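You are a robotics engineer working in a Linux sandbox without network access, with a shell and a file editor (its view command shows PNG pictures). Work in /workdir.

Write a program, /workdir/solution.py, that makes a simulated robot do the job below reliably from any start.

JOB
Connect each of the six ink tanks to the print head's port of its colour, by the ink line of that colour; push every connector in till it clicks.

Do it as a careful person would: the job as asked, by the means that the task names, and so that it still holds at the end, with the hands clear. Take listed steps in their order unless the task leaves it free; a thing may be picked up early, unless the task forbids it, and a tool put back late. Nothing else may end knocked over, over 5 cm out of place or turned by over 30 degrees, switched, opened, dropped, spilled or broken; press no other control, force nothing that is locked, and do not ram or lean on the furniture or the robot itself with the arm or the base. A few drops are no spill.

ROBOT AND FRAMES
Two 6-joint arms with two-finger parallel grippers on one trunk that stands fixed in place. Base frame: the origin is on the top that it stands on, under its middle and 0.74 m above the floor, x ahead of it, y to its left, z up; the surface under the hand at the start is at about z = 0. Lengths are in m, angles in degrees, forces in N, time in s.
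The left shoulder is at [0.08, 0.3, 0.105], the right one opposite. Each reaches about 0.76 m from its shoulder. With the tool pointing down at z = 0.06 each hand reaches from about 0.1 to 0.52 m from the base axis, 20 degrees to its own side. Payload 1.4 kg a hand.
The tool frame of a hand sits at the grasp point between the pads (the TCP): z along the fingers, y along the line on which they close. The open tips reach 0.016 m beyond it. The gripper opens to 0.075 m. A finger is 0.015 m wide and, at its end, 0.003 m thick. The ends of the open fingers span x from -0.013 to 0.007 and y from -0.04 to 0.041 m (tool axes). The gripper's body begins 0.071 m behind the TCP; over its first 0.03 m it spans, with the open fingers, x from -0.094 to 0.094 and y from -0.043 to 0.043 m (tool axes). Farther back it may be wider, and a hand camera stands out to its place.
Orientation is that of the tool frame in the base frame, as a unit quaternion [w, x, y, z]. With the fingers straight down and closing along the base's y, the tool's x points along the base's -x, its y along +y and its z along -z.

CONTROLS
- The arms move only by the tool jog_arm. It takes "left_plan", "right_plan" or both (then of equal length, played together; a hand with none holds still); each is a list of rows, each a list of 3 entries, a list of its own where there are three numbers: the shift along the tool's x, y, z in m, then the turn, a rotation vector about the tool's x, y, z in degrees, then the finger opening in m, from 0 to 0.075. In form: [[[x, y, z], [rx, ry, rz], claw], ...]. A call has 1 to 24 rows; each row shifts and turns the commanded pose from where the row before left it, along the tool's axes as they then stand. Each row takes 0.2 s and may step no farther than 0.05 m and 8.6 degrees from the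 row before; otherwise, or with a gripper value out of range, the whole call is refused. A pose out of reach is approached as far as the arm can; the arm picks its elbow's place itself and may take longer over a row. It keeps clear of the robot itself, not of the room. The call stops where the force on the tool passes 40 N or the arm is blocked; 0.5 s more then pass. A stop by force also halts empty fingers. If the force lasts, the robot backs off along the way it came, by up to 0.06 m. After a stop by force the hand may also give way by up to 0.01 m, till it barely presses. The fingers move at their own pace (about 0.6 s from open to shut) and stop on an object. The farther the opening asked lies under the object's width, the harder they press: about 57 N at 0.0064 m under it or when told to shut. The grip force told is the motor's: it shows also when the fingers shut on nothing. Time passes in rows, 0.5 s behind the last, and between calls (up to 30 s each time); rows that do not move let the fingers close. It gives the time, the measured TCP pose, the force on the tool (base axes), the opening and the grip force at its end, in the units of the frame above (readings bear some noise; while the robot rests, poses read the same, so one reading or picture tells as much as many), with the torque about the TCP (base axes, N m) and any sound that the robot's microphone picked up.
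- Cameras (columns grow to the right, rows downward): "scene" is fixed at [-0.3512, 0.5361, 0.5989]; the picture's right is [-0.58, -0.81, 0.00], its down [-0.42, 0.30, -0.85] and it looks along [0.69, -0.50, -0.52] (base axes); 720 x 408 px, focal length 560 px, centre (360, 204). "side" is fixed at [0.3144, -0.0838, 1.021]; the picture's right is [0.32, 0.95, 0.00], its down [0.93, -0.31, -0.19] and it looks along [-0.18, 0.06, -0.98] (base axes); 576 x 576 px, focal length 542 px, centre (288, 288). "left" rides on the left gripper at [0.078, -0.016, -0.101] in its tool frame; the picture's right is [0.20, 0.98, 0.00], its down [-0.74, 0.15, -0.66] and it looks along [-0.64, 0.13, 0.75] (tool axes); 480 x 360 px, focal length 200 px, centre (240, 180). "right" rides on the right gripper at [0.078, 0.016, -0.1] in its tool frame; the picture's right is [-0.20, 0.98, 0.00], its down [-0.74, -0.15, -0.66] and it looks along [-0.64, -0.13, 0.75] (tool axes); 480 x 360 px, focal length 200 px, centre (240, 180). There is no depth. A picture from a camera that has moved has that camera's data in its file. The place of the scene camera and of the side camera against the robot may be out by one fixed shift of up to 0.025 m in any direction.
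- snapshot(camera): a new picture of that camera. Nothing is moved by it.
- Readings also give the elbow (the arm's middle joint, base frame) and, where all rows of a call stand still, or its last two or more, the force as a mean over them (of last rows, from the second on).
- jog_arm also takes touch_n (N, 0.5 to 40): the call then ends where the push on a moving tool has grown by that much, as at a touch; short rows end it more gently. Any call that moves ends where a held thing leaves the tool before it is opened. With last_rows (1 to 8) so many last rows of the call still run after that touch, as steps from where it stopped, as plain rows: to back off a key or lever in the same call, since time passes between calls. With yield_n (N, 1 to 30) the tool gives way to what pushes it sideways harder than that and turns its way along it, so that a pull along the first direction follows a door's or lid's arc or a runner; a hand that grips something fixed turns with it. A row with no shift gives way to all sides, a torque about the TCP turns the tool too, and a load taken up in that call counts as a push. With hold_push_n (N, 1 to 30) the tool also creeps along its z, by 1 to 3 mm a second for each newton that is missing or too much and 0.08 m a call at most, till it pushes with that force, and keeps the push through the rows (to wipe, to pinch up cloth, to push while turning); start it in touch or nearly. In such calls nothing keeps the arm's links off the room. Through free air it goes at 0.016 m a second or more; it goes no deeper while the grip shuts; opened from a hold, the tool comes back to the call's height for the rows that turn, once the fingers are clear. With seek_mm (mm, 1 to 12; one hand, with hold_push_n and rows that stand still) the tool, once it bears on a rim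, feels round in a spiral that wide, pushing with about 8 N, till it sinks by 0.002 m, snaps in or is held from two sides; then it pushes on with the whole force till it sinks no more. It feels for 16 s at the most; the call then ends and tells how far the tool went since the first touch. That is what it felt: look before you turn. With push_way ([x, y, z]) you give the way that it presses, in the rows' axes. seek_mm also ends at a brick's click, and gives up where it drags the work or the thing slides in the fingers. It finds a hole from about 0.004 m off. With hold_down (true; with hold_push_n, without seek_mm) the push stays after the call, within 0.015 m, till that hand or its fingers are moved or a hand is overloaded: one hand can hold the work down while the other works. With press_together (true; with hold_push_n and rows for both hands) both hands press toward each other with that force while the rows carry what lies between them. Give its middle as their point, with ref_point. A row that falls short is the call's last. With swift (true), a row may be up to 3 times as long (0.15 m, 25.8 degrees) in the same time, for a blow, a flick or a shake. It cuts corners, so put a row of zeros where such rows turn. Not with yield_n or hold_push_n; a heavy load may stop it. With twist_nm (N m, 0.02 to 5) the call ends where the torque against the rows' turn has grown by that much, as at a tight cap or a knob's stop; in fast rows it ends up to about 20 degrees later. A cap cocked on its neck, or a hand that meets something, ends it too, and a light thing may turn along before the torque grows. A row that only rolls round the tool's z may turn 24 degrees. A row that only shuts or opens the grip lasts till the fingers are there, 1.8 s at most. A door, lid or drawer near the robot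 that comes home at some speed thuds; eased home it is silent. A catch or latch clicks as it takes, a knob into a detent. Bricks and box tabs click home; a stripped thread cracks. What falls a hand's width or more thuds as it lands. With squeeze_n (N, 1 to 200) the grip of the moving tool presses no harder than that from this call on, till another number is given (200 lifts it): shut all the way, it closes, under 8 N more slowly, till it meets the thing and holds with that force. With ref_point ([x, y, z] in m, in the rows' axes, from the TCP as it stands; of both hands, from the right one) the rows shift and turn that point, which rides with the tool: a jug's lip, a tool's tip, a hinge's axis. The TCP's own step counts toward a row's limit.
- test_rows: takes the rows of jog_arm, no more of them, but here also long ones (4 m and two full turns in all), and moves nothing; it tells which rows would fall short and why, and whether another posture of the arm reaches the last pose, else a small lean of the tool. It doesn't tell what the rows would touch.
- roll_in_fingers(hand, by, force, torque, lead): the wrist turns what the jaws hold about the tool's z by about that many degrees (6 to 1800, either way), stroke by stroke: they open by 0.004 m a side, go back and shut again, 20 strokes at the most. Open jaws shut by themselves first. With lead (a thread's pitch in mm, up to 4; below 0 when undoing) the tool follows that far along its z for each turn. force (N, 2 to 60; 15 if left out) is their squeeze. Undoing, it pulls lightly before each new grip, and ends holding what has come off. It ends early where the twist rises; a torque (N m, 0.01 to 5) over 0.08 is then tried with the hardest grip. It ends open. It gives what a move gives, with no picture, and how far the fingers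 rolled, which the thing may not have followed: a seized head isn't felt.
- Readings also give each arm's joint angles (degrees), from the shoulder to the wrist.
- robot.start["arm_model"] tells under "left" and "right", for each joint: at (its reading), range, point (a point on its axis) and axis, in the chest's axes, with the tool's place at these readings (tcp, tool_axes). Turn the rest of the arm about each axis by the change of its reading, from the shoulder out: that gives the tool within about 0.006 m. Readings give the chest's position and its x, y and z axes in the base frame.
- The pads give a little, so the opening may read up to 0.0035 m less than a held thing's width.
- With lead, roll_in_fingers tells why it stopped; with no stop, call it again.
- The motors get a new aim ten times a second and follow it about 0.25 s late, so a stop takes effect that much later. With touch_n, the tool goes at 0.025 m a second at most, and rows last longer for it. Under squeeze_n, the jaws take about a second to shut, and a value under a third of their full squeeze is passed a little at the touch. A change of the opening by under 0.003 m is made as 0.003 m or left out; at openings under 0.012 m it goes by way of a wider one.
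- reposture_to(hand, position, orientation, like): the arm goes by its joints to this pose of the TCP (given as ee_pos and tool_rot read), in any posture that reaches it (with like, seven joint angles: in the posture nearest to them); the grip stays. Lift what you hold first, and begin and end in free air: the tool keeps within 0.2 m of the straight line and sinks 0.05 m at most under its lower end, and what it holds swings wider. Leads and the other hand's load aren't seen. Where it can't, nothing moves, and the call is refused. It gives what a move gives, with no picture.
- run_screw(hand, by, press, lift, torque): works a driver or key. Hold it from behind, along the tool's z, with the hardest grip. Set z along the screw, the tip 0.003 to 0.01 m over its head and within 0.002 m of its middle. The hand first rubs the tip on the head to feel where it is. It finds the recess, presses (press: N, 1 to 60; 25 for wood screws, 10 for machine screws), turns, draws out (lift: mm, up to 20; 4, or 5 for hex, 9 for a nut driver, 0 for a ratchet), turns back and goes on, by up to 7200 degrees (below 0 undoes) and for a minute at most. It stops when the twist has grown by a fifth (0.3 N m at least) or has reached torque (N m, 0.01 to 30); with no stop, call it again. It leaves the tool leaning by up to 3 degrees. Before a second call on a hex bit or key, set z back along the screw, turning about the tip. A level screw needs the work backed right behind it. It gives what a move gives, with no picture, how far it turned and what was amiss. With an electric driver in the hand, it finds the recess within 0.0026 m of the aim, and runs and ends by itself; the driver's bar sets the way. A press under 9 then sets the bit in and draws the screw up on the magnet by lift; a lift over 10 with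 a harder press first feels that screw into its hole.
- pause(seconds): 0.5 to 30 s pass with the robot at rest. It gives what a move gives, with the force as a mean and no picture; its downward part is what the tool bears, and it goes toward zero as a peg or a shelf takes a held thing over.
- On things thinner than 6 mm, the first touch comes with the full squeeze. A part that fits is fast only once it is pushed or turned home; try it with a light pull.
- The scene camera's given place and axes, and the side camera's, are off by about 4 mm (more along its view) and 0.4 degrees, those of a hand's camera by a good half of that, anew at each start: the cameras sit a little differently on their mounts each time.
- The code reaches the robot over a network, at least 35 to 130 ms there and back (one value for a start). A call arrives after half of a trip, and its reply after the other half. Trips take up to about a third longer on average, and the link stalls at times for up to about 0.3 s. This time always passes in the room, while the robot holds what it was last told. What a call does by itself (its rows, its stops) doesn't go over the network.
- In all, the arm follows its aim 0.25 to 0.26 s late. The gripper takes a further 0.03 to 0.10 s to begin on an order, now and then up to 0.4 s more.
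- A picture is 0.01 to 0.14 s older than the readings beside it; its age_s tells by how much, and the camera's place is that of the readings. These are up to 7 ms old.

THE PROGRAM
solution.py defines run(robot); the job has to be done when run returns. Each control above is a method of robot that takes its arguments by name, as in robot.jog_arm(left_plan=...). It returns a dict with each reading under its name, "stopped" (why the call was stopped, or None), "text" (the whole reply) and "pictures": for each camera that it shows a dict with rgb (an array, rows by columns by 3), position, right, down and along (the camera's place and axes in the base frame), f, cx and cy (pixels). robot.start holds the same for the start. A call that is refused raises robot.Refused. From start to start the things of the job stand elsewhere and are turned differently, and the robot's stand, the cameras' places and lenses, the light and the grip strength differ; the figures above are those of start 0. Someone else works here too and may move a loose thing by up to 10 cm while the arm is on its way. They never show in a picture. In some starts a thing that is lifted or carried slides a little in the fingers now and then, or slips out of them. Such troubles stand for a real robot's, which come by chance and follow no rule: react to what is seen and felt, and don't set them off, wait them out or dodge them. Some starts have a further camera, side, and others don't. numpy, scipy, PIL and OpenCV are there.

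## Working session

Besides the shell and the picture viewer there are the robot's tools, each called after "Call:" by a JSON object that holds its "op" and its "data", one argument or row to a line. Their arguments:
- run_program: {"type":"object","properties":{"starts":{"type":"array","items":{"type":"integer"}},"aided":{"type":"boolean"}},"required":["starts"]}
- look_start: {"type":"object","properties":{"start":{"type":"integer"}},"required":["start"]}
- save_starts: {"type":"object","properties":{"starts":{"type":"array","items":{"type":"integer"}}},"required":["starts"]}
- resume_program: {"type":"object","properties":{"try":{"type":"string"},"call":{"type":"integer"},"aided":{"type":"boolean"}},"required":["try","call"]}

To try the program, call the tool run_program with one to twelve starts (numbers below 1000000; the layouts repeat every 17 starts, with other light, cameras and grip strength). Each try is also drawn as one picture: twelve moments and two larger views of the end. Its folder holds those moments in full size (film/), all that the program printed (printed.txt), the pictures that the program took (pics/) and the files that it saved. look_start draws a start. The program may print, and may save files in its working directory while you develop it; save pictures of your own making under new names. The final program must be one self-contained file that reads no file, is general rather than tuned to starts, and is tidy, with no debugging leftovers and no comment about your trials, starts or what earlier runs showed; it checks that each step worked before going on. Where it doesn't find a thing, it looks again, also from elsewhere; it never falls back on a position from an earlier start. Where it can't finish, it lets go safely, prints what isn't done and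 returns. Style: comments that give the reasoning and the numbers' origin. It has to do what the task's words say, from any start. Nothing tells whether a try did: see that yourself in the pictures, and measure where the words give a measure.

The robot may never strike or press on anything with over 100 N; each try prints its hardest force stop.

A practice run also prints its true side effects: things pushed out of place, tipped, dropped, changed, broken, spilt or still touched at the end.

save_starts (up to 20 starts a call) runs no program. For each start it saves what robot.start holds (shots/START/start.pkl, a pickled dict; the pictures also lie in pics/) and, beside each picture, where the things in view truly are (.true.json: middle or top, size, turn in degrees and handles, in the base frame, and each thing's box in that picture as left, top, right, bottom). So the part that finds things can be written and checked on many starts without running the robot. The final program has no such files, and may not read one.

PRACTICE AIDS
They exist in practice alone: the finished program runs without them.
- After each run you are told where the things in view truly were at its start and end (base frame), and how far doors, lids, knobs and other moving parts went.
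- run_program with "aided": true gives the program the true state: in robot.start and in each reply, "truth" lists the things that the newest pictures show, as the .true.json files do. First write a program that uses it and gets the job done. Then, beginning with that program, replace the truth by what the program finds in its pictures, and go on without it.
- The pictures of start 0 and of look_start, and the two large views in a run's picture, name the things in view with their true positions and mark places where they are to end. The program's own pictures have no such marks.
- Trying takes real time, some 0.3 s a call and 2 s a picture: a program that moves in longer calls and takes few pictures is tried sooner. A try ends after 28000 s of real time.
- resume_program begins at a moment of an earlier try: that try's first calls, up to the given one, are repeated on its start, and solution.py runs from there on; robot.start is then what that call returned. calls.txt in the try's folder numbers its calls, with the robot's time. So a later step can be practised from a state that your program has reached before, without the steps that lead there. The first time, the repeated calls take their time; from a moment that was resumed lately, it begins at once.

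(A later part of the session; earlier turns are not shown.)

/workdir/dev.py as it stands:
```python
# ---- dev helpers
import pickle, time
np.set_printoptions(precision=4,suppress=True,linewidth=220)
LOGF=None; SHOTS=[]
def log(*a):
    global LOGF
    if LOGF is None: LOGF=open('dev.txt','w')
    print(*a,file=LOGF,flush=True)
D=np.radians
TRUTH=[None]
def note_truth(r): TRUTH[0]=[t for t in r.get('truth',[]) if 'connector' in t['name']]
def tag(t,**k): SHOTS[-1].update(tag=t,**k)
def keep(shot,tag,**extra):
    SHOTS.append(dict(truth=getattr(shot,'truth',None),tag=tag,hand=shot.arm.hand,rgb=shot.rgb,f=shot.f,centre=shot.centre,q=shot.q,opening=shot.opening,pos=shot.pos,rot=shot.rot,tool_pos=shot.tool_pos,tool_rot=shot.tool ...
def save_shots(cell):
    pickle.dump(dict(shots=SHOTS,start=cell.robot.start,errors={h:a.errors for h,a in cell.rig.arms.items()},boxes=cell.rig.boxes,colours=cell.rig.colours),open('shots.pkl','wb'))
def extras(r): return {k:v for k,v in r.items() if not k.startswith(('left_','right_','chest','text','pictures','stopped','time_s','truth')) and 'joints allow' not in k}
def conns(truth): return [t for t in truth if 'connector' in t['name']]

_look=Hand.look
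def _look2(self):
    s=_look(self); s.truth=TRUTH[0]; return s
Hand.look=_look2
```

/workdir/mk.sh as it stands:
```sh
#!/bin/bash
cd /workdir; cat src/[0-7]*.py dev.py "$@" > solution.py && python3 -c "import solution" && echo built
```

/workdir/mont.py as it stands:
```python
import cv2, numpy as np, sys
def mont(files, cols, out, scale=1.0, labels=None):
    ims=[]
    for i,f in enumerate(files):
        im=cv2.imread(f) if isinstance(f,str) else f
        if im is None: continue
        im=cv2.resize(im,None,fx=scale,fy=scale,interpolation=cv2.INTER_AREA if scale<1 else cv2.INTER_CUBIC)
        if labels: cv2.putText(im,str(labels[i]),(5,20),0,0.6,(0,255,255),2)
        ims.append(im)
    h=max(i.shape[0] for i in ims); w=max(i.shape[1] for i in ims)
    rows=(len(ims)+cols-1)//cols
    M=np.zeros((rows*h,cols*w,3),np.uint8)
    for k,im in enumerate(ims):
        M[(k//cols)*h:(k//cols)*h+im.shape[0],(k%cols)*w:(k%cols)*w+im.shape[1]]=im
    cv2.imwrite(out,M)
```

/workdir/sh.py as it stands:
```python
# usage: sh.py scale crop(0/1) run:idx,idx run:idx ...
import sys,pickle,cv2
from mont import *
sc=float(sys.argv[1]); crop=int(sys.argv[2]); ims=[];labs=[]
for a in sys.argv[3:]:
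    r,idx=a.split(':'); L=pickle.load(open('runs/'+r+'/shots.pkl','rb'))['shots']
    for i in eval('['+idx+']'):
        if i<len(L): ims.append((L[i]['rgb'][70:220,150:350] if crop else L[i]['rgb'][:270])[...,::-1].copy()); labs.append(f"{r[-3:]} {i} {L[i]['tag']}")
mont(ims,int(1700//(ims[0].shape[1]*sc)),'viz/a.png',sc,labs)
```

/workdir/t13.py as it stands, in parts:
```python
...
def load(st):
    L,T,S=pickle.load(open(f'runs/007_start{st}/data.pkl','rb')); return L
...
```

View /workdir/viz/a.png

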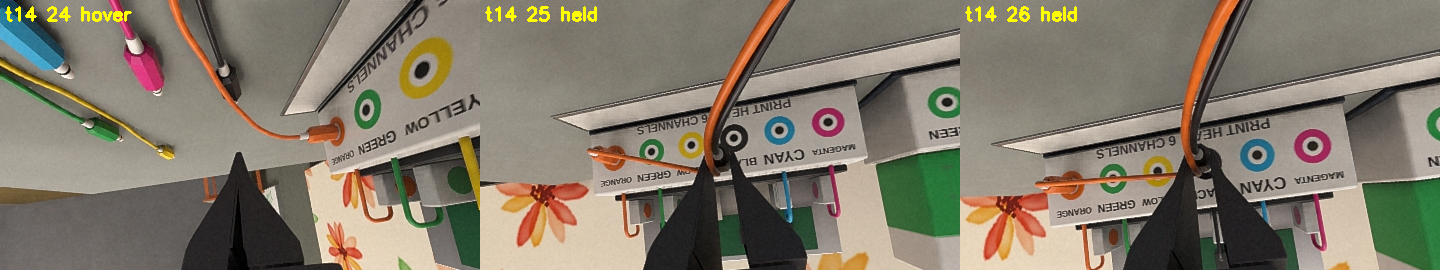

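Call:
{"op": "run_program", "data": {
  "starts": [102,104,106,107,109,110,111,112,113,115,117,118]
}}

```text
start 102: the program ran to its end; ended at 945 s after 705 calls; force stops 0; side effects: none; picture: runs/016_start102/film.png
truly, at the start (base frame, m): yellow ink line middle [0.166, -0.05, 0.003]; yellow connector middle [0.118, 0.198, 0.008], turned 11.0 degrees; yellow connector middle [0.215, -0.299, 0.008], turned 11.0 degrees; green ink line middle [0.22, 0.143, 0.003]; green connector middle [0.213, 0.395, 0.008], turned 2.0 degrees; green connector middle [0.227, -0.11, 0.008], turned 2.0 degrees; cyan ink line middle [0.28, -0.091, 0.003]; cyan connector middle [0.308, 0.157, 0.008], turned -17.0 degrees; cyan connector middle [0.29, -0.344, 0.008], turned 4.0 degrees; orange ink line middle [0.253, 0.029, 0.003]; orange connector middle [0.261, 0.282, 0.008], turned -1.0 degrees; orange connector middle [0.245, -0.223, 0.008], turned -2.0 degrees; black ink line middle [0.325, -0.034, 0.003]; black connector middle [0.319, 0.219, 0.008], turned 2.0 degrees; black connector middle [0.332, -0.287, 0.008], turned 1.0 degrees; magenta ink line middle [0.346, 0.053, 0.003]
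truly, at the end (base frame, m): yellow ink line middle [0.339, 0.001, 0.027]; yellow connector middle [0.428, 0.188, 0.04], turned -90.0 degrees; yellow connector middle [0.428, -0.188, 0.04], turned 90.0 degrees; green ink line middle [0.314, -0.093, 0.018]; green connector middle [0.428, 0.05, 0.04], turned -89.0 degrees; green connector middle [0.428, -0.234, 0.04], turned 90.0 degrees; cyan ink line middle [0.34, 0.093, 0.022]; cyan connector middle [0.427, 0.28, 0.04], turned -89.0 degrees; cyan connector middle [0.428, -0.096, 0.04], turned 89.0 degrees; orange ink line middle [0.34, -0.092, 0.023]; orange connector middle [0.428, 0.096, 0.04], turned -89.0 degrees; orange connector middle [0.427, -0.28, 0.04], turned 89.0 degrees; black ink line middle [0.315, -0.002, 0.015]; black connector middle [0.428, 0.142, 0.04], turned -90.0 degrees; black connector middle [0.428, -0.142, 0.04], turned 90.0 degrees; magenta ink line middle [0.315, 0.086, 0.017]
All twelve connectors are home.

start 104: the program ran to its end; ended at 930 s after 654 calls; force stops 0; side effects: none; picture: runs/016_start104/film.png
truly, at the start (base frame, m): yellow ink line middle [0.205, -0.174, 0.004]; yellow connector middle [0.192, 0.078, 0.008], turned 0.0 degrees; yellow connector middle [0.205, -0.426, 0.008], turned 1.0 degrees; green ink line middle [0.209, -0.006, 0.003]; green connector middle [0.236, 0.244, 0.008], turned -2.0 degrees; green connector middle [0.164, -0.252, 0.008], turned 0.0 degrees; cyan ink line middle [0.268, -0.154, 0.003]; cyan connector middle [0.246, 0.098, 0.008], turned 5.0 degrees; cyan connector middle [0.291, -0.406, 0.008], turned 5.0 degrees; orange ink line middle [0.292, 0.025, 0.003]; orange connector middle [0.302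, 0.278, 0.008], turned -2.0 degrees; orange connector middle [0.282, -0.227, 0.008], turned -2.0 degrees; black ink line middle [0.339, -0.107, 0.003]; black connector middle [0.32, 0.145, 0.008], turned 4.0 degrees; black connector middle [0.36, -0.359, 0.008], turned 7.0 degrees; magenta ink line middle [0.359, -0.013, 0.003]
truly, at the end (base frame, m): yellow ink line middle [0.34, -0.051, 0.024]; yellow connector middle [0.428, 0.138, 0.04], turned -89.0 degrees; yellow connector middle [0.428, -0.238, 0.04], turned 90.0 degrees; green ink line middle [0.314, -0.139, 0.019]; green connector middle [0.428, 0.0, 0.04], turned -90.0 degrees; green connector middle [0.428, -0.284, 0.04], turned 90.0 degrees; cyan ink line middle [0.341, 0.041, 0.025]; cyan connector middle [0.428, 0.23, 0.04], turned -90.0 degrees; cyan connector middle [0.428, -0.146, 0.04], turned 90.0 degrees; orange ink line middle [0.34, -0.143, 0.023]; orange connector middle [0.428, 0.046, 0.04], turned -89.0 degrees; orange connector middle [0.428, -0.33, 0.04], turned 89.0 degrees; black ink line middle [0.315, -0.048, 0.015]; black connector middle [0.428, 0.092, 0.04], turned -90.0 degrees; black connector middle [0.428, -0.192, 0.04], turned 90.0 degrees; magenta ink line middle [0.315, 0.039, 0.016]
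All twelve connectors are home.

start 106: the program ran to its end; ended at 860 s after 625 calls; force stops 0; side effects: none; picture: runs/016_start106/film.png
truly, at the start (base frame, m): yellow ink line middle [0.176, -0.165, 0.003]; yellow connector middle [0.173, 0.088, 0.008], turned 1.0 degrees; yellow connector middle [0.18, -0.418, 0.008], turned 1.0 degrees; green ink line middle [0.194, -0.022, 0.003]; green connector middle [0.168, 0.23, 0.008], turned 6.0 degrees; green connector middle [0.219, -0.274, 0.008], turned 6.0 degrees; cyan ink line middle [0.26, -0.106, 0.003]; cyan connector middle [0.27, 0.146, 0.008], turned -9.0 degrees; cyan connector middle [0.259, -0.359, 0.008], turned -1.0 degrees; orange ink line middle [0.276, 0.008, 0.003]; orange connector middle [0.251, 0.26, 0.008], turned 6.0 degrees; orange connector middle [0.3, -0.244, 0.008], turned 6.0 degrees; black ink line middle [0.337, -0.064, 0.003]; black connector middle [0.332, 0.189, 0.008], turned 1.0 degrees; black connector middle [0.341, -0.317, 0.008], turned 1.0 degrees; magenta ink line middle [0.373, -0.025, 0.003]
truly, at the end (base frame, m): yellow ink line middle [0.344, -0.046, 0.027]; yellow connector middle [0.428, 0.138, 0.04], turned -90.0 degrees; yellow connector middle [0.427, -0.238, 0.04], turned 90.0 degrees; green ink line middle [0.334, -0.108, 0.024]; green connector middle [0.428, 0.0, 0.04], turned -90.0 degrees; green connector middle [0.428, -0.284, 0.04], turned 89.0 degrees; cyan ink line middle [0.345, 0.03, 0.026]; cyan connector middle [0.428, 0.23, 0.04], turned -90.0 degrees; cyan connector middle [0.427, -0.146, 0.04], turned 90.0 degrees; orange ink line middle [0.348, -0.129, 0.024]; orange connector middle [0.428, 0.046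, 0.04], turned -90.0 degrees; orange connector middle [0.428, -0.33, 0.04], turned 89.0 degrees; black ink line middle [0.315, -0.049, 0.013]; black connector middle [0.427, 0.092, 0.04], turned -90.0 degrees; black connector middle [0.427, -0.192, 0.04], turned 90.0 degrees; magenta ink line middle [0.316, 0.041, 0.014]
All twelve connectors are home.

start 107: the program ran to its end; ended at 1299 s after 896 calls; force stops 2, the hardest at 40 N; side effects: none; picture: runs/016_start107/film.png
truly, at the start (base frame, m): yellow ink line middle [0.168, 0.081, 0.003]; yellow connector middle [0.148, 0.333, 0.008], turned 5.0 degrees; yellow connector middle [0.188, -0.172, 0.008], turned 5.0 degrees; green ink line middle [0.213, -0.033, 0.003]; green connector middle [0.211, 0.22, 0.008], turned 0.0 degrees; green connector middle [0.214, -0.286, 0.008], turned 0.0 degrees; cyan ink line middle [0.264, -0.074, 0.003]; cyan connector middle [0.267, 0.179, 0.008], turned -1.0 degrees; cyan connector middle [0.261, -0.327, 0.008], turned -1.0 degrees; orange ink line middle [0.305, 0.046, 0.003]; orange connector middle [0.332, 0.297, 0.008], turned -6.0 degrees; orange connector middle [0.279, -0.206, 0.008], turned -6.0 degrees; black ink line middle [0.324, -0.053, 0.003]; black connector middle [0.335, 0.2, 0.008], turned -3.0 degrees; black connector middle [0.313, -0.306, 0.008], turned -3.0 degrees; magenta ink line middle [0.371, -0.042, 0.003]
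truly, at the end (base frame, m): yellow ink line middle [0.347, 0.01, 0.035]; yellow connector middle [0.427, 0.188, 0.04], turned -90.0 degrees; yellow connector middle [0.427, -0.188, 0.04], turned 89.0 degrees; green ink line middle [0.315, -0.093, 0.016]; green connector middle [0.428, 0.05, 0.04], turned -90.0 degrees; green connector middle [0.428, -0.234, 0.04], turned 90.0 degrees; cyan ink line middle [0.34, 0.093, 0.026]; cyan connector middle [0.428, 0.28, 0.04], turned -89.0 degrees; cyan connector middle [0.428, -0.096, 0.04], turned 89.0 degrees; orange ink line middle [0.343, -0.097, 0.027]; orange connector middle [0.427, 0.096, 0.04], turned -89.0 degrees; orange connector middle [0.427, -0.28, 0.04], turned 89.0 degrees; black ink line middle [0.315, -0.004, 0.015]; black connector middle [0.428, 0.142, 0.04], turned -90.0 degrees; black connector middle [0.428, -0.142, 0.04], turned 90.0 degrees; magenta ink line middle [0.342, 0.071, 0.021]
All twelve connectors are home.

start 109: the program ran to its end; ended at 960 s after 679 calls; force stops 0; side effects: none; picture: runs/016_start109/film.png
truly, at the start (base frame, m): yellow ink line middle [0.187, -0.034, 0.003]; yellow connector middle [0.194, 0.219, 0.008], turned -1.0 degrees; yellow connector middle [0.181, -0.287, 0.008], turned -1.0 degrees; green ink line middle [0.213, 0.073, 0.003]; green connector middle [0.22, 0.325, 0.008], turned -2.0 degrees; green connector middle [0.206, -0.18, 0.008], turned -2.0 degrees; cyan ink line middle [0.262, -0.042, 0.003]; cyan connector middle [0.242, 0.21, 0.008], turned 5.0 degrees; cyan connector middle [0.282, -0.294, 0.008], turned 5.0 degrees; orange ink line middle [0.287, 0.128, 0.003]; orange connector middle [0.289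, 0.381, 0.008], turned -1.0 degrees; orange connector middle [0.284, -0.125, 0.008], turned -1.0 degrees; black ink line middle [0.328, 0.093, 0.003]; black connector middle [0.33, 0.346, 0.008], turned 0.0 degrees; black connector middle [0.326, -0.16, 0.008], turned 0.0 degrees; magenta ink line middle [0.372, 0.066, 0.003]
truly, at the end (base frame, m): yellow ink line middle [0.34, 0.05, 0.025]; yellow connector middle [0.428, 0.238, 0.04], turned -90.0 degrees; yellow connector middle [0.427, -0.138, 0.04], turned 89.0 degrees; green ink line middle [0.314, -0.041, 0.018]; green connector middle [0.428, 0.1, 0.04], turned -90.0 degrees; green connector middle [0.428, -0.184, 0.04], turned 90.0 degrees; cyan ink line middle [0.341, 0.142, 0.025]; cyan connector middle [0.428, 0.33, 0.04], turned -89.0 degrees; cyan connector middle [0.428, -0.046, 0.04], turned 90.0 degrees; orange ink line middle [0.341, -0.042, 0.023]; orange connector middle [0.428, 0.146, 0.04], turned -89.0 degrees; orange connector middle [0.428, -0.23, 0.04], turned 89.0 degrees; black ink line middle [0.316, 0.054, 0.014]; black connector middle [0.428, 0.192, 0.04], turned -90.0 degrees; black connector middle [0.428, -0.092, 0.04], turned 90.0 degrees; magenta ink line middle [0.315, 0.14, 0.015]
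All twelve connectors are home.

start 110: the program ran to its end; ended at 966 s after 721 calls; force stops 0; side effects: none; picture: runs/016_start110/film.png
truly, at the start (base frame, m): yellow ink line middle [0.175, -0.131, 0.003]; yellow connector middle [0.125, 0.117, 0.008], turned 11.0 degrees; yellow connector middle [0.224, -0.379, 0.008], turned 11.0 degrees; green ink line middle [0.202, -0.008, 0.003]; green connector middle [0.185, 0.244, 0.008], turned 4.0 degrees; green connector middle [0.22, -0.261, 0.008], turned 4.0 degrees; cyan ink line middle [0.262, -0.03, 0.003]; cyan connector middle [0.266, 0.223, 0.008], turned -1.0 degrees; cyan connector middle [0.259, -0.283, 0.008], turned -1.0 degrees; orange ink line middle [0.303, 0.088, 0.003]; orange connector middle [0.305, 0.341, 0.008], turned 0.0 degrees; orange connector middle [0.301, -0.165, 0.008], turned 0.0 degrees; black ink line middle [0.346, -0.1, 0.003]; black connector middle [0.319, 0.152, 0.008], turned 4.0 degrees; black connector middle [0.377, -0.351, 0.008], turned 7.0 degrees; magenta ink line middle [0.357, 0.03, 0.003]
truly, at the end (base frame, m): yellow ink line middle [0.34, 0.001, 0.028]; yellow connector middle [0.428, 0.188, 0.04], turned -90.0 degrees; yellow connector middle [0.428, -0.188, 0.04], turned 89.0 degrees; green ink line middle [0.314, -0.091, 0.018]; green connector middle [0.428, 0.05, 0.04], turned -90.0 degrees; green connector middle [0.428, -0.234, 0.04], turned 90.0 degrees; cyan ink line middle [0.34, 0.091, 0.024]; cyan connector middle [0.428, 0.28, 0.04], turned -89.0 degrees; cyan connector middle [0.428, -0.096, 0.04], turned 89.0 degrees; orange ink line middle [0.342, -0.098, 0.02]; orange connector middle [0.428,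 0.096, 0.04], turned -90.0 degrees; orange connector middle [0.428, -0.28, 0.04], turned 90.0 degrees; black ink line middle [0.316, 0.001, 0.014]; black connector middle [0.428, 0.142, 0.04], turned -89.0 degrees; black connector middle [0.428, -0.142, 0.04], turned 90.0 degrees; magenta ink line middle [0.342, 0.064, 0.025]
All twelve connectors are home.

start 111: the program ran to its end; ended at 962 s after 711 calls; force stops 0; side effects: none; picture: runs/016_start111/film.png
truly, at the start (base frame, m): yellow ink line middle [0.177, 0.094, 0.003]; yellow connector middle [0.186, 0.347, 0.008], turned -1.0 degrees; yellow connector middle [0.147, -0.156, 0.008], turned -14.0 degrees; green ink line middle [0.195, -0.006, 0.003]; green connector middle [0.217, 0.246, 0.008], turned -5.0 degrees; green connector middle [0.171, -0.257, 0.008], turned -9.0 degrees; cyan ink line middle [0.255, 0.094, 0.003]; cyan connector middle [0.265, 0.347, 0.008], turned -2.0 degrees; cyan connector middle [0.244, -0.159, 0.008], turned -2.0 degrees; orange ink line middle [0.302, 0.049, 0.003]; orange connector middle [0.298, 0.302, 0.008], turned 1.0 degrees; orange connector middle [0.305, -0.204, 0.008], turned 1.0 degrees; black ink line middle [0.34, -0.028, 0.003]; black connector middle [0.314, 0.223, 0.008], turned 6.0 degrees; black connector middle [0.367, -0.28, 0.008], turned 6.0 degrees; magenta ink line middle [0.365, 0.107, 0.003]
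truly, at the end (base frame, m): yellow ink line middle [0.343, 0.05, 0.026]; yellow connector middle [0.428, 0.238, 0.04], turned -90.0 degrees; yellow connector middle [0.428, -0.138, 0.04], turned 90.0 degrees; green ink line middle [0.314, -0.041, 0.017]; green connector middle [0.428, 0.1, 0.04], turned -90.0 degrees; green connector middle [0.428, -0.184, 0.04], turned 90.0 degrees; cyan ink line middle [0.353, 0.129, 0.025]; cyan connector middle [0.427, 0.33, 0.04], turned -90.0 degrees; cyan connector middle [0.428, -0.046, 0.04], turned 90.0 degrees; orange ink line middle [0.342, -0.035, 0.02]; orange connector middle [0.427, 0.146, 0.04], turned -91.0 degrees; orange connector middle [0.427, -0.23, 0.04], turned 89.0 degrees; black ink line middle [0.315, 0.049, 0.013]; black connector middle [0.428, 0.192, 0.04], turned -91.0 degrees; black connector middle [0.427, -0.092, 0.04], turned 90.0 degrees; magenta ink line middle [0.357, 0.122, 0.034]
All twelve connectors are home.

start 112: the program ran to its end; ended at 936 s after 667 calls; force stops 0; side effects: none; picture: runs/016_start112/film.png
truly, at the start (base frame, m): yellow ink line middle [0.158, -0.185, 0.003]; yellow connector middle [0.161, 0.068, 0.008], turned -1.0 degrees; yellow connector middle [0.154, -0.438, 0.008], turned -1.0 degrees; green ink line middle [0.202, -0.067, 0.003]; green connector middle [0.189, 0.186, 0.008], turned 3.0 degrees; green connector middle [0.215, -0.319, 0.008], turned 2.0 degrees; cyan ink line middle [0.243, -0.148, 0.003]; cyan connector middle [0.269, 0.104, 0.008], turned -6.0 degrees; cyan connector middle [0.217, -0.399, 0.008], turned -7.0 degrees; orange ink line middle [0.288, -0.029, 0.004]; orange connector middle [0.295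, 0.223, 0.008], turned -2.0 degrees; orange connector middle [0.308, -0.279, 0.008], turned 2.0 degrees; black ink line middle [0.305, -0.162, 0.003]; black connector middle [0.328, 0.088, 0.008], turned 3.0 degrees; black connector middle [0.282, -0.413, 0.008], turned -5.0 degrees; magenta ink line middle [0.368, -0.162, 0.003]
truly, at the end (base frame, m): yellow ink line middle [0.34, -0.1, 0.026]; yellow connector middle [0.427, 0.088, 0.04], turned -89.0 degrees; yellow connector middle [0.428, -0.288, 0.04], turned 90.0 degrees; green ink line middle [0.314, -0.193, 0.017]; green connector middle [0.428, -0.05, 0.04], turned -90.0 degrees; green connector middle [0.427, -0.334, 0.04], turned 90.0 degrees; cyan ink line middle [0.339, -0.005, 0.025]; cyan connector middle [0.428, 0.18, 0.04], turned -90.0 degrees; cyan connector middle [0.428, -0.196, 0.04], turned 90.0 degrees; orange ink line middle [0.343, -0.193, 0.016]; orange connector middle [0.428, -0.004, 0.04], turned -91.0 degrees; orange connector middle [0.428, -0.38, 0.04], turned 90.0 degrees; black ink line middle [0.315, -0.1, 0.015]; black connector middle [0.428, 0.042, 0.04], turned -90.0 degrees; black connector middle [0.428, -0.242, 0.04], turned 90.0 degrees; magenta ink line middle [0.329, -0.028, 0.02]
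All twelve connectors are home.

start 113: the program ran to its end; ended at 917 s after 699 calls; force stops 3, the hardest at 40 N; side effects: none; picture: runs/016_start113/film.png
truly, at the start (base frame, m): yellow ink line middle [0.17, 0.06, 0.003]; yellow connector middle [0.159, 0.312, 0.008], turned 3.0 degrees; yellow connector middle [0.181, -0.193, 0.008], turned 3.0 degrees; green ink line middle [0.219, 0.151, 0.003]; green connector middle [0.215, 0.404, 0.008], turned 1.0 degrees; green connector middle [0.223, -0.102, 0.008], turned 1.0 degrees; cyan ink line middle [0.269, 0.011, 0.003]; cyan connector middle [0.243, 0.262, 0.008], turned 6.0 degrees; cyan connector middle [0.296, -0.241, 0.008], turned 6.0 degrees; orange ink line middle [0.296, 0.196, 0.003]; orange connector middle [0.28, 0.449, 0.008], turned 4.0 degrees; orange connector middle [0.312, -0.056, 0.008], turned 4.0 degrees; black ink line middle [0.341, -0.021, 0.005]; black connector middle [0.358, 0.229, 0.008], turned 5.0 degrees; black connector middle [0.371, -0.261, 0.008], turned 29.0 degrees; magenta ink line middle [0.345, 0.132, 0.003]
truly, at the end (base frame, m): yellow ink line middle [0.339, 0.1, 0.028]; yellow connector middle [0.428, 0.288, 0.04], turned -90.0 degrees; yellow connector middle [0.428, -0.088, 0.04], turned 89.0 degrees; green ink line middle [0.313, 0.009, 0.018]; green connector middle [0.427, 0.15, 0.04], turned -90.0 degrees; green connector middle [0.428, -0.134, 0.04], turned 90.0 degrees; cyan ink line middle [0.34, 0.192, 0.024]; cyan connector middle [0.428, 0.38, 0.04], turned -89.0 degrees; cyan connector middle [0.428, 0.004, 0.04], turned 90.0 degrees; orange ink line middle [0.339, 0.008, 0.024]; orange connector middle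 [0.428, 0.196, 0.04], turned -89.0 degrees; orange connector middle [0.426, -0.18, 0.04], turned 89.0 degrees; black ink line middle [0.316, 0.103, 0.016]; black connector middle [0.427, 0.242, 0.04], turned 89.0 degrees; black connector middle [0.428, -0.042, 0.04], turned -89.0 degrees; magenta ink line middle [0.314, 0.188, 0.017]
All twelve connectors are home.

start 115: the program ran to its end; ended at 1028 s after 747 calls; force stops 0; side effects: none; picture: runs/016_start115/film.png
truly, at the start (base frame, m): yellow ink line middle [0.173, 0.097, 0.003]; yellow connector middle [0.162, 0.35, 0.008], turned 3.0 degrees; yellow connector middle [0.184, -0.156, 0.008], turned 3.0 degrees; green ink line middle [0.237, 0.074, 0.003]; green connector middle [0.238, 0.327, 0.008], turned 0.0 degrees; green connector middle [0.237, -0.179, 0.008], turned 0.0 degrees; cyan ink line middle [0.309, -0.107, 0.004]; cyan connector middle [0.275, 0.141, 0.008], turned -2.0 degrees; cyan connector middle [0.346, -0.356, 0.008], turned 5.0 degrees; orange ink line middle [0.283, 0.04, 0.003]; orange connector middle [0.288, 0.293, 0.008], turned -1.0 degrees; orange connector middle [0.277, -0.213, 0.008], turned -1.0 degrees; black ink line middle [0.308, -0.059, 0.003]; black connector middle [0.326, 0.193, 0.008], turned 0.0 degrees; black connector middle [0.286, -0.311, 0.008], turned -1.0 degrees; magenta ink line middle [0.344, 0.017, 0.003]
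truly, at the end (base frame, m): yellow ink line middle [0.34, 0.001, 0.027]; yellow connector middle [0.428, 0.188, 0.04], turned -90.0 degrees; yellow connector middle [0.428, -0.188, 0.04], turned 90.0 degrees; green ink line middle [0.314, -0.092, 0.018]; green connector middle [0.428, 0.05, 0.04], turned -90.0 degrees; green connector middle [0.428, -0.234, 0.04], turned 90.0 degrees; cyan ink line middle [0.341, 0.087, 0.022]; cyan connector middle [0.428, 0.28, 0.04], turned -89.0 degrees; cyan connector middle [0.428, -0.096, 0.04], turned 89.0 degrees; orange ink line middle [0.341, -0.093, 0.022]; orange connector middle [0.428, 0.096, 0.04], turned -90.0 degrees; orange connector middle [0.428, -0.28, 0.04], turned 89.0 degrees; black ink line middle [0.328, 0.019, 0.017]; black connector middle [0.428, 0.142, 0.04], turned -90.0 degrees; black connector middle [0.428, -0.142, 0.04], turned 90.0 degrees; magenta ink line middle [0.315, 0.09, 0.014]
All twelve connectors are home.

start 117: the program ran to its end; ended at 786 s after 610 calls; force stops 0; side effects: none; picture: runs/016_start117/film.png
truly, at the start (base frame, m): yellow ink line middle [0.17, -0.215, 0.003]; yellow connector middle [0.137, 0.036, 0.008], turned 7.0 degrees; yellow connector middle [0.203, -0.466, 0.008], turned 7.0 degrees; green ink line middle [0.183, -0.036, 0.003]; green connector middle [0.147, 0.214, 0.008], turned 8.0 degrees; green connector middle [0.219, -0.287, 0.008], turned 8.0 degrees; cyan ink line middle [0.26, -0.158, 0.003]; cyan connector middle [0.242, 0.094, 0.008], turned 4.0 degrees; cyan connector middle [0.278, -0.411, 0.008], turned 4.0 degrees; orange ink line middle [0.305, -0.041, 0.004]; orange connector middle [0.319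, 0.197, 0.008], turned 18.0 degrees; orange connector middle [0.285, -0.274, 0.008], turned 26.0 degrees; black ink line middle [0.301, -0.09, 0.003]; black connector middle [0.274, 0.162, 0.008], turned 6.0 degrees; black connector middle [0.327, -0.341, 0.008], turned 6.0 degrees; magenta ink line middle [0.37, -0.136, 0.003]
truly, at the end (base frame, m): yellow ink line middle [0.34, -0.1, 0.024]; yellow connector middle [0.428, 0.088, 0.04], turned -89.0 degrees; yellow connector middle [0.427, -0.288, 0.04], turned 89.0 degrees; green ink line middle [0.314, -0.192, 0.017]; green connector middle [0.428, -0.05, 0.04], turned -90.0 degrees; green connector middle [0.428, -0.334, 0.04], turned 90.0 degrees; cyan ink line middle [0.341, -0.008, 0.026]; cyan connector middle [0.428, 0.18, 0.04], turned -90.0 degrees; cyan connector middle [0.428, -0.196, 0.04], turned 90.0 degrees; orange ink line middle [0.342, -0.189, 0.02]; orange connector middle [0.428, -0.004, 0.04], turned -89.0 degrees; orange connector middle [0.428, -0.38, 0.04], turned 89.0 degrees; black ink line middle [0.329, -0.12, 0.017]; black connector middle [0.428, 0.042, 0.04], turned -90.0 degrees; black connector middle [0.428, -0.242, 0.04], turned 90.0 degrees; magenta ink line middle [0.315, -0.009, 0.015]
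All twelve connectors are home.

start 118: the program ran to its end; ended at 895 s after 670 calls; force stops 0; side effects: none; picture: runs/016_start118/film.png
truly, at the start (base frame, m): yellow ink line middle [0.152, 0.142, 0.003]; yellow connector middle [0.163, 0.395, 0.008], turned -2.0 degrees; yellow connector middle [0.142, -0.111, 0.008], turned -2.0 degrees; green ink line middle [0.226, 0.102, 0.003]; green connector middle [0.222, 0.355, 0.008], turned 1.0 degrees; green connector middle [0.231, -0.151, 0.008], turned 1.0 degrees; cyan ink line middle [0.278, 0.16, 0.003]; cyan connector middle [0.291, 0.413, 0.008], turned -3.0 degrees; cyan connector middle [0.264, -0.093, 0.008], turned -3.0 degrees; orange ink line middle [0.294, 0.08, 0.003]; orange connector middle [0.297, 0.333, 0.008], turned -2.0 degrees; orange connector middle [0.288, -0.173, 0.008], turned -4.0 degrees; black ink line middle [0.316, -0.024, 0.003]; black connector middle [0.33, 0.228, 0.008], turned -3.0 degrees; black connector middle [0.301, -0.277, 0.008], turned -4.0 degrees; magenta ink line middle [0.359, 0.086, 0.003]
truly, at the end (base frame, m): yellow ink line middle [0.34, 0.05, 0.024]; yellow connector middle [0.427, 0.238, 0.04], turned -90.0 degrees; yellow connector middle [0.428, -0.138, 0.04], turned 89.0 degrees; green ink line middle [0.314, -0.041, 0.018]; green connector middle [0.428, 0.1, 0.04], turned -90.0 degrees; green connector middle [0.428, -0.184, 0.04], turned 90.0 degrees; cyan ink line middle [0.34, 0.145, 0.023]; cyan connector middle [0.428, 0.33, 0.04], turned -89.0 degrees; cyan connector middle [0.428, -0.046, 0.04], turned 89.0 degrees; orange ink line middle [0.341, -0.042, 0.022]; orange connector middle [0.428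, 0.146, 0.04], turned -90.0 degrees; orange connector middle [0.428, -0.23, 0.04], turned 89.0 degrees; black ink line middle [0.315, 0.051, 0.015]; black connector middle [0.428, 0.192, 0.04], turned -90.0 degrees; black connector middle [0.427, -0.092, 0.04], turned 90.0 degrees; magenta ink line middle [0.318, 0.133, 0.015]
All twelve connectors are home.
```

```bash
cd /workdir && cp solution.py v4_solution.py && cp -r src src_v4 && python3 lg.py runs/016_start* | grep -v "^boxes" | sed -E 's/<entered[^>]*>//g; s/rank [^[]*//; s/<STOP stopped in row ([0-9]+)[^>]*(limit at [0-9]+|blocked)[^>]*>/<STOP \2>/g' | grep -v -E "^[a-z]+ [01] plug [^|]*\|sT [0-9.]+ d[-0-9.S]+ d[-0-9.S]+ g1[34]\.[0-9]( ~[0-9]| <[^>]*lifted[^>]*>)* L *![0-9]+ OK$" | grep -v -E "^[a-z]+ [01] move [^|]*\|sT [0-9.]+ d[-0-9.S]+ d[-0-9.S]+ g1[34]\.[0-9]( ~[0-9])* d[-0-9.S]+$" | grep -v "^seat" | cut -c1-330
```

```text
== runs/016_start102
== runs/016_start104
magenta 1 plug [0.375 -0.240] -74 ('l', ([0., 43.])) tg 0.0 t 241 # 30 |sT 6.1 d15.8S d28.7S
magenta 1 plug [0.375 -0.241] -74 ('r', ([8., 43.])) tg 0.0 t 281 # 33 |sF 1.5 d-1.2 d1.1 g13.9 ~4 ~3 ~3 L !17 OK
green 1 pull [0.130 -0.330] -97 tg 0.0 t 778 # 73
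pull green [0.130 -0.330 0.007] ('left', ([180., 40.]), ([0.141, -0.24 , 0.002]), 90, ([0.056, 0.094, 0.])) d-0.1 d5.5S g0.9 ~6
== runs/016_start106
cyan 0 move [0.283 0.147] 84 ('l', ([0., 0.])) (([0.32 , 0.207]), 60) tg 0.0 t 411 # 43 |sT 13.2 <not possible>
== runs/016_start107
black 0 plug [0.331 0.203] 90 ('r', ([0., 43.])) tg 1.0 t 134 # 21 |sT 0.5 d0.7S d0.9 g14.1 <SNAG [5, 3, 11, 22] [3.0, 4.9, -6.1]> d0.3
orange 0 plug [0.325 0.300] 83 ('l', ([0., 43.])) tg 0.0 t 422 # 46 |sF 50.6 <go failed right [0.091 -0.028 0.16] [45. 8.] no path>
NOT FOUND orange
pull orange ('left', ([0., 0.]), ([0.295, 0.087, 0.002]), 53, ([-0.11, 0. , 0.])) d-0. d1.3 g3.4 <SNAG [2, 7, 19] [8.9, -0.2, 0.9]>
NOT FOUND orange
pull orange ('left', ([0., 0.]), ([0.348, 0.132, 0.002]), -144, ([-0.11, 0. , 0.])) d0.3 d0.1 g1.7 <SNAG [4, 4, 6, 17, 29] [13.6, 1.7, 0.9]>
orange 1 plug [0.294 -0.211] -88 ('r', ([24., 43.])) tg 0.6 t 1062 # 112 |sT 3.6 d-0.5 d0.5 g14.3 ~3 ~3 ~3 L  <STOP limit at 40> <STOP limit at 40> ~2 L !14 OK
orange 0 plug [0.337 0.161] 82 ('r', ([0., 43.])) tg 1.0 t 1172 # 118 |sT 8.3 d2.1 d-0.2 g14.4 ~13 ~4 ~4 <spare ((0.910050469548524), ([0.24 , 0.102, 0.007]), (0.0))> <SNAG [1, 5, 18] [15.1, 8.5, -6.4]> <go failed right [0.226 0.102 0.079] [0. 43.]> d-2.1
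== runs/016_start109
black 0 plug [0.308 0.347] 83 ('l', ([0., 43.])) tg 0.0 t 143 # 21 |sF 2.1 d1.5 d1. g14.4 ~2 ~4 ~2 L !14 OK
== runs/016_start110
orange 0 plug [0.290 0.157] 87 ('r', ([0., 43.])) tg 1.0 t 389 # 44 |sT 5.2 d1. d-0.3 g14.1 ~17 ~17 ~2 L  <runaway [0.025 0.002 0.012]> ~4 L  <runaway [0.027 0.004 0.004]> <spare ((0.60805690229248), ([0.34 , 0.057, 0.007]), (0.0))> <SNAG [10, 22] [4.0, 12.9, -3.7]> <go failed right [0.326 0.057 0.079] [0. 43.]> d23.7S
green 1 plug [0.216 -0.307] -80 ('r', ([8., 43.])) tg 1.0 t 685 # 69 |sT 4.4 <not possible>
== runs/016_start111
orange 0 plug [0.258 0.200] 85 ('r', ([0., 43.])) tg 1.0 t 530 # 57 |sT 4.2 d-0.5 d-0.4 g14.2 <SNAG [4, 5, 12, 21] [5.3, 5.7, -4.4]> d-0.8
green 1 move [0.161 -0.278] -104 ('l', ([0., 40.])) (([0.22 , -0.278]), -45) tg 0.0 t 683 # 70 |sT 22.5 |sT 3.0 d0.6 d-0.1 g14.0 ~4 ~3 d11.6S
yellow 0 move [0.182 0.246] 103 ('l', ([180., 0.])) (([0.32 , 0.306]), 75) tg 0.0 t 773 # 78 |sT 3.9 <not possible>
yellow 0 move [0.184 0.255] 125 ('r', ([0., 40.])) (([0.28 , 0.255]), 45) tg 0.0 t 827 # 83 |sT 32.0 <not possible>
== runs/016_start112
magenta 1 plug [0.344 -0.292] -79 ('r', ([0., 43.])) tg 0.0 t 146 # 21 |sT 3.6 d1.3 d-1.1 g15.0 ~3 ~4 ~3 L !14 OK
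black 1 plug [0.277 -0.391] -92 ('r', ([0., 43.])) tg 0.0 t 247 # 30 |sT 5.2 d-0.2 d1.1 g15.0 ~2 ~4 ~3 L !11 OK
== runs/016_start113
yellow 1 plug [0.186 -0.203] -89 ('l', ([0., 43.])) tg 0.0 t 612 # 62 |sT 6.8 d1.2 d1. g14.0 ~4 ~3 ~3 L  <STOP limit at 40> <STOP limit at 40> ~4 L  <STOP limit at 40>!25 OK
yellow 0 move [0.173 0.293] 106 ('l', ([180., 0.])) (([0.24 , 0.323]), 75) tg 0.0 t 807 # 75 |sT 17.2 |sT 0.3 d0.1 d-0.4 g14.0 ~3 ~3 d-0.8
== runs/016_start115
black 0 plug [0.333 0.182] 90 ('r', ([0., 43.])) tg 1.0 t 135 # 21 |sT 22.4 |sT 3.3 d-0.2 d-1.8 g14.0 ~3 ~4 ~2 L !14 OK
yellow 0 move [0.172 0.342] 91 ('l', ([0., 0.])) (([0.2 , 0.372]), 90) tg 0.0 t 607 # 61 |sT 0.6 d4.1 d18.1
== runs/016_start117
== runs/016_start118
```

```bash
cd /workdir && grep -h "seat" runs/016_start*/dev.txt | awk '{g[$4]++; if($5<0.8) l++} END{for(k in g) printf "%s:%d ", k, g[k]; print "lowfit",l}'; grep -h snap runs/016_start*/dev.txt | grep press | sed -E 's/.*\] ([0-9.]+) ->.*/\1/' | sort -n | uniq -c | tr '\n' ' '; echo; grep -c PLUGGED runs/016_start*/dev.txt | tr '\n' ' '; grep -h "^   grip" runs/016_start*/dev.txt | awk '{printf "%.1f\n",$2*1000}' | sort -n | uniq -c | tr '\n' ' '
```

```text
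1.0:29 2.0:6 -1.0:30 0.0:73 -2.0:6 lowfit 3
      7 8.0      67 11.0      60 14.0       8 17.0       1 19.0       1 25.0 
runs/016_start102/dev.txt:12 runs/016_start104/dev.txt:12 runs/016_start106/dev.txt:12 runs/016_start107/dev.txt:12 runs/016_start109/dev.txt:12 runs/016_start110/dev.txt:12 runs/016_start111/dev.txt:12 runs/016_start112/dev.txt:12 runs/016_start113/dev.txt:12 runs/016_start115/dev.txt:12 runs/016_start117/dev.txt:12 runs/016_start118/dev.txt:12       1 0.9       1 1.7       1 3.4      15 13.6      14 13.7      15 13.8      37 13.9      32 14.0      12 14.1      23 14.2      12 14.3      12 14.4       4 14.5       3 14.6       1 14.7       2 14.8       2 15.0 
```

View /workdir/runs/016_start107/film.png

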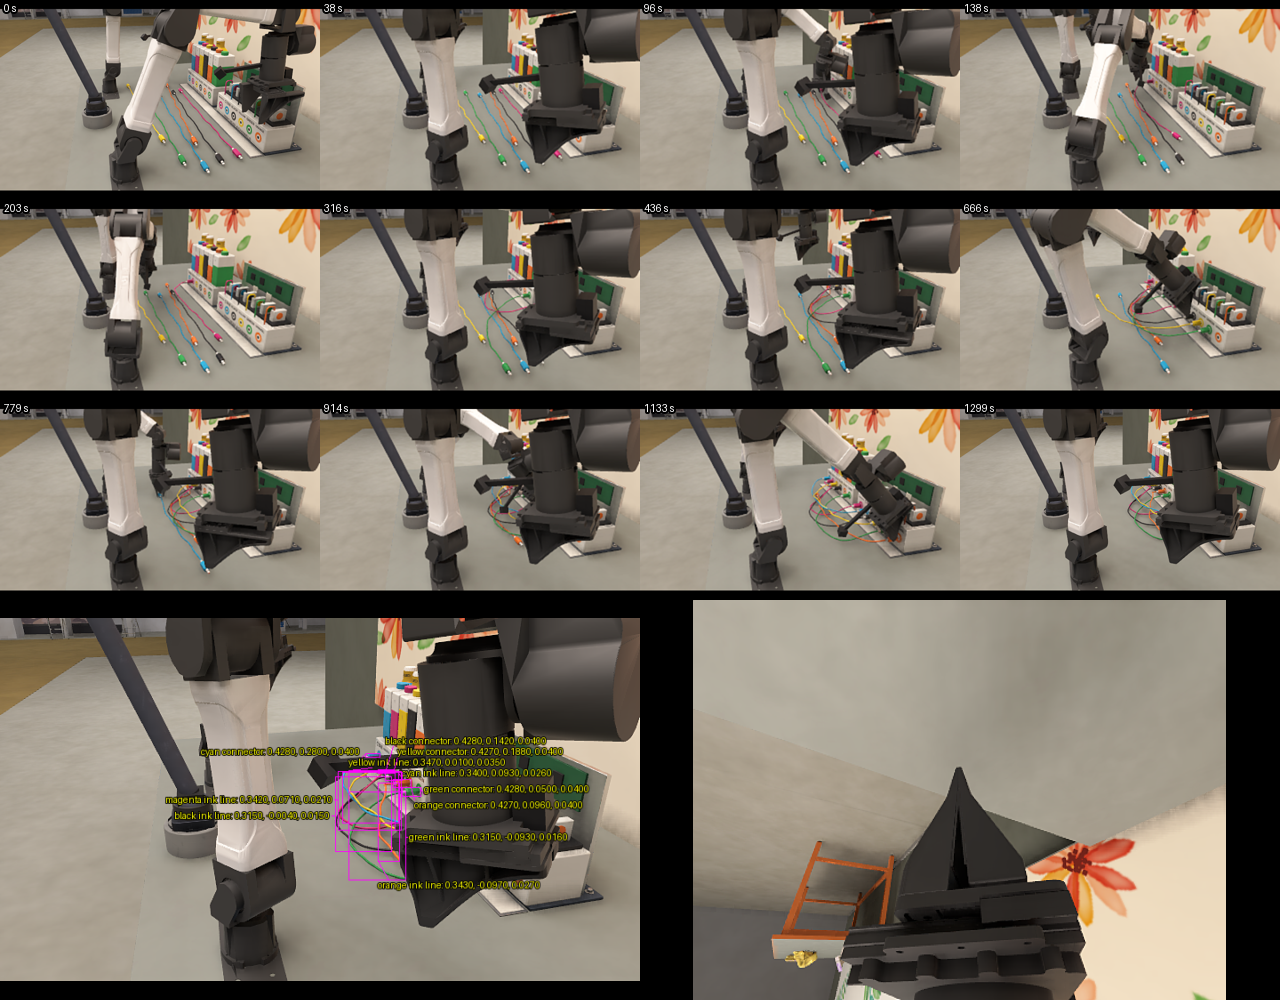

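```bash
cd /workdir && python3 - <<'EOF'
import pickle
for r,a,b in (('107',20,26),('107',44,52),('107',110,126),('110',43,52),('111',56,62)):
    d=pickle.load(open('/workdir/runs/016_start%s/shots.pkl'%r,'rb'))
    print(r,[(i,s['tag']) for i,s in enumerate(d['shots'])][a:b])
EOF
python3 sh.py 0.85 0 016_start107:21,22,23,46,47,118,119,121 016_start110:44,45,46,47 016_start111:57,58,59
```

```text
107 [(20, 'table'), (21, 'hover'), (22, 'snag'), (23, 'lifted'), (24, 'table'), (25, 'table')]
107 [(44, 'held'), (45, 'held'), (46, 'hover'), (47, 'table'), (48, 'table'), (49, 'table'), (50, 'table'), (51, 'table')]
107 [(110, 'table'), (111, 'table'), (112, 'hover'), (113, 'lifted'), (114, 'held'), (115, 'held'), (116, 'held'), (117, 'table'), (118, 'hover'), (119, 'lifted'), (120, 'held'), (121, 'held'), (122, 'snag'), (123, 'table'), (124, 'hover'), (125, 'lifted')]
110 [(43, 'table'), (44, 'hover'), (45, 'lifted'), (46, 'held'), (47, 'held'), (48, 'held'), (49, 'snag'), (50, 'table'), (51, 'hover')]
111 [(56, 'table'), (57, 'hover'), (58, 'snag'), (59, 'lifted'), (60, 'table'), (61, 'hover')]
```

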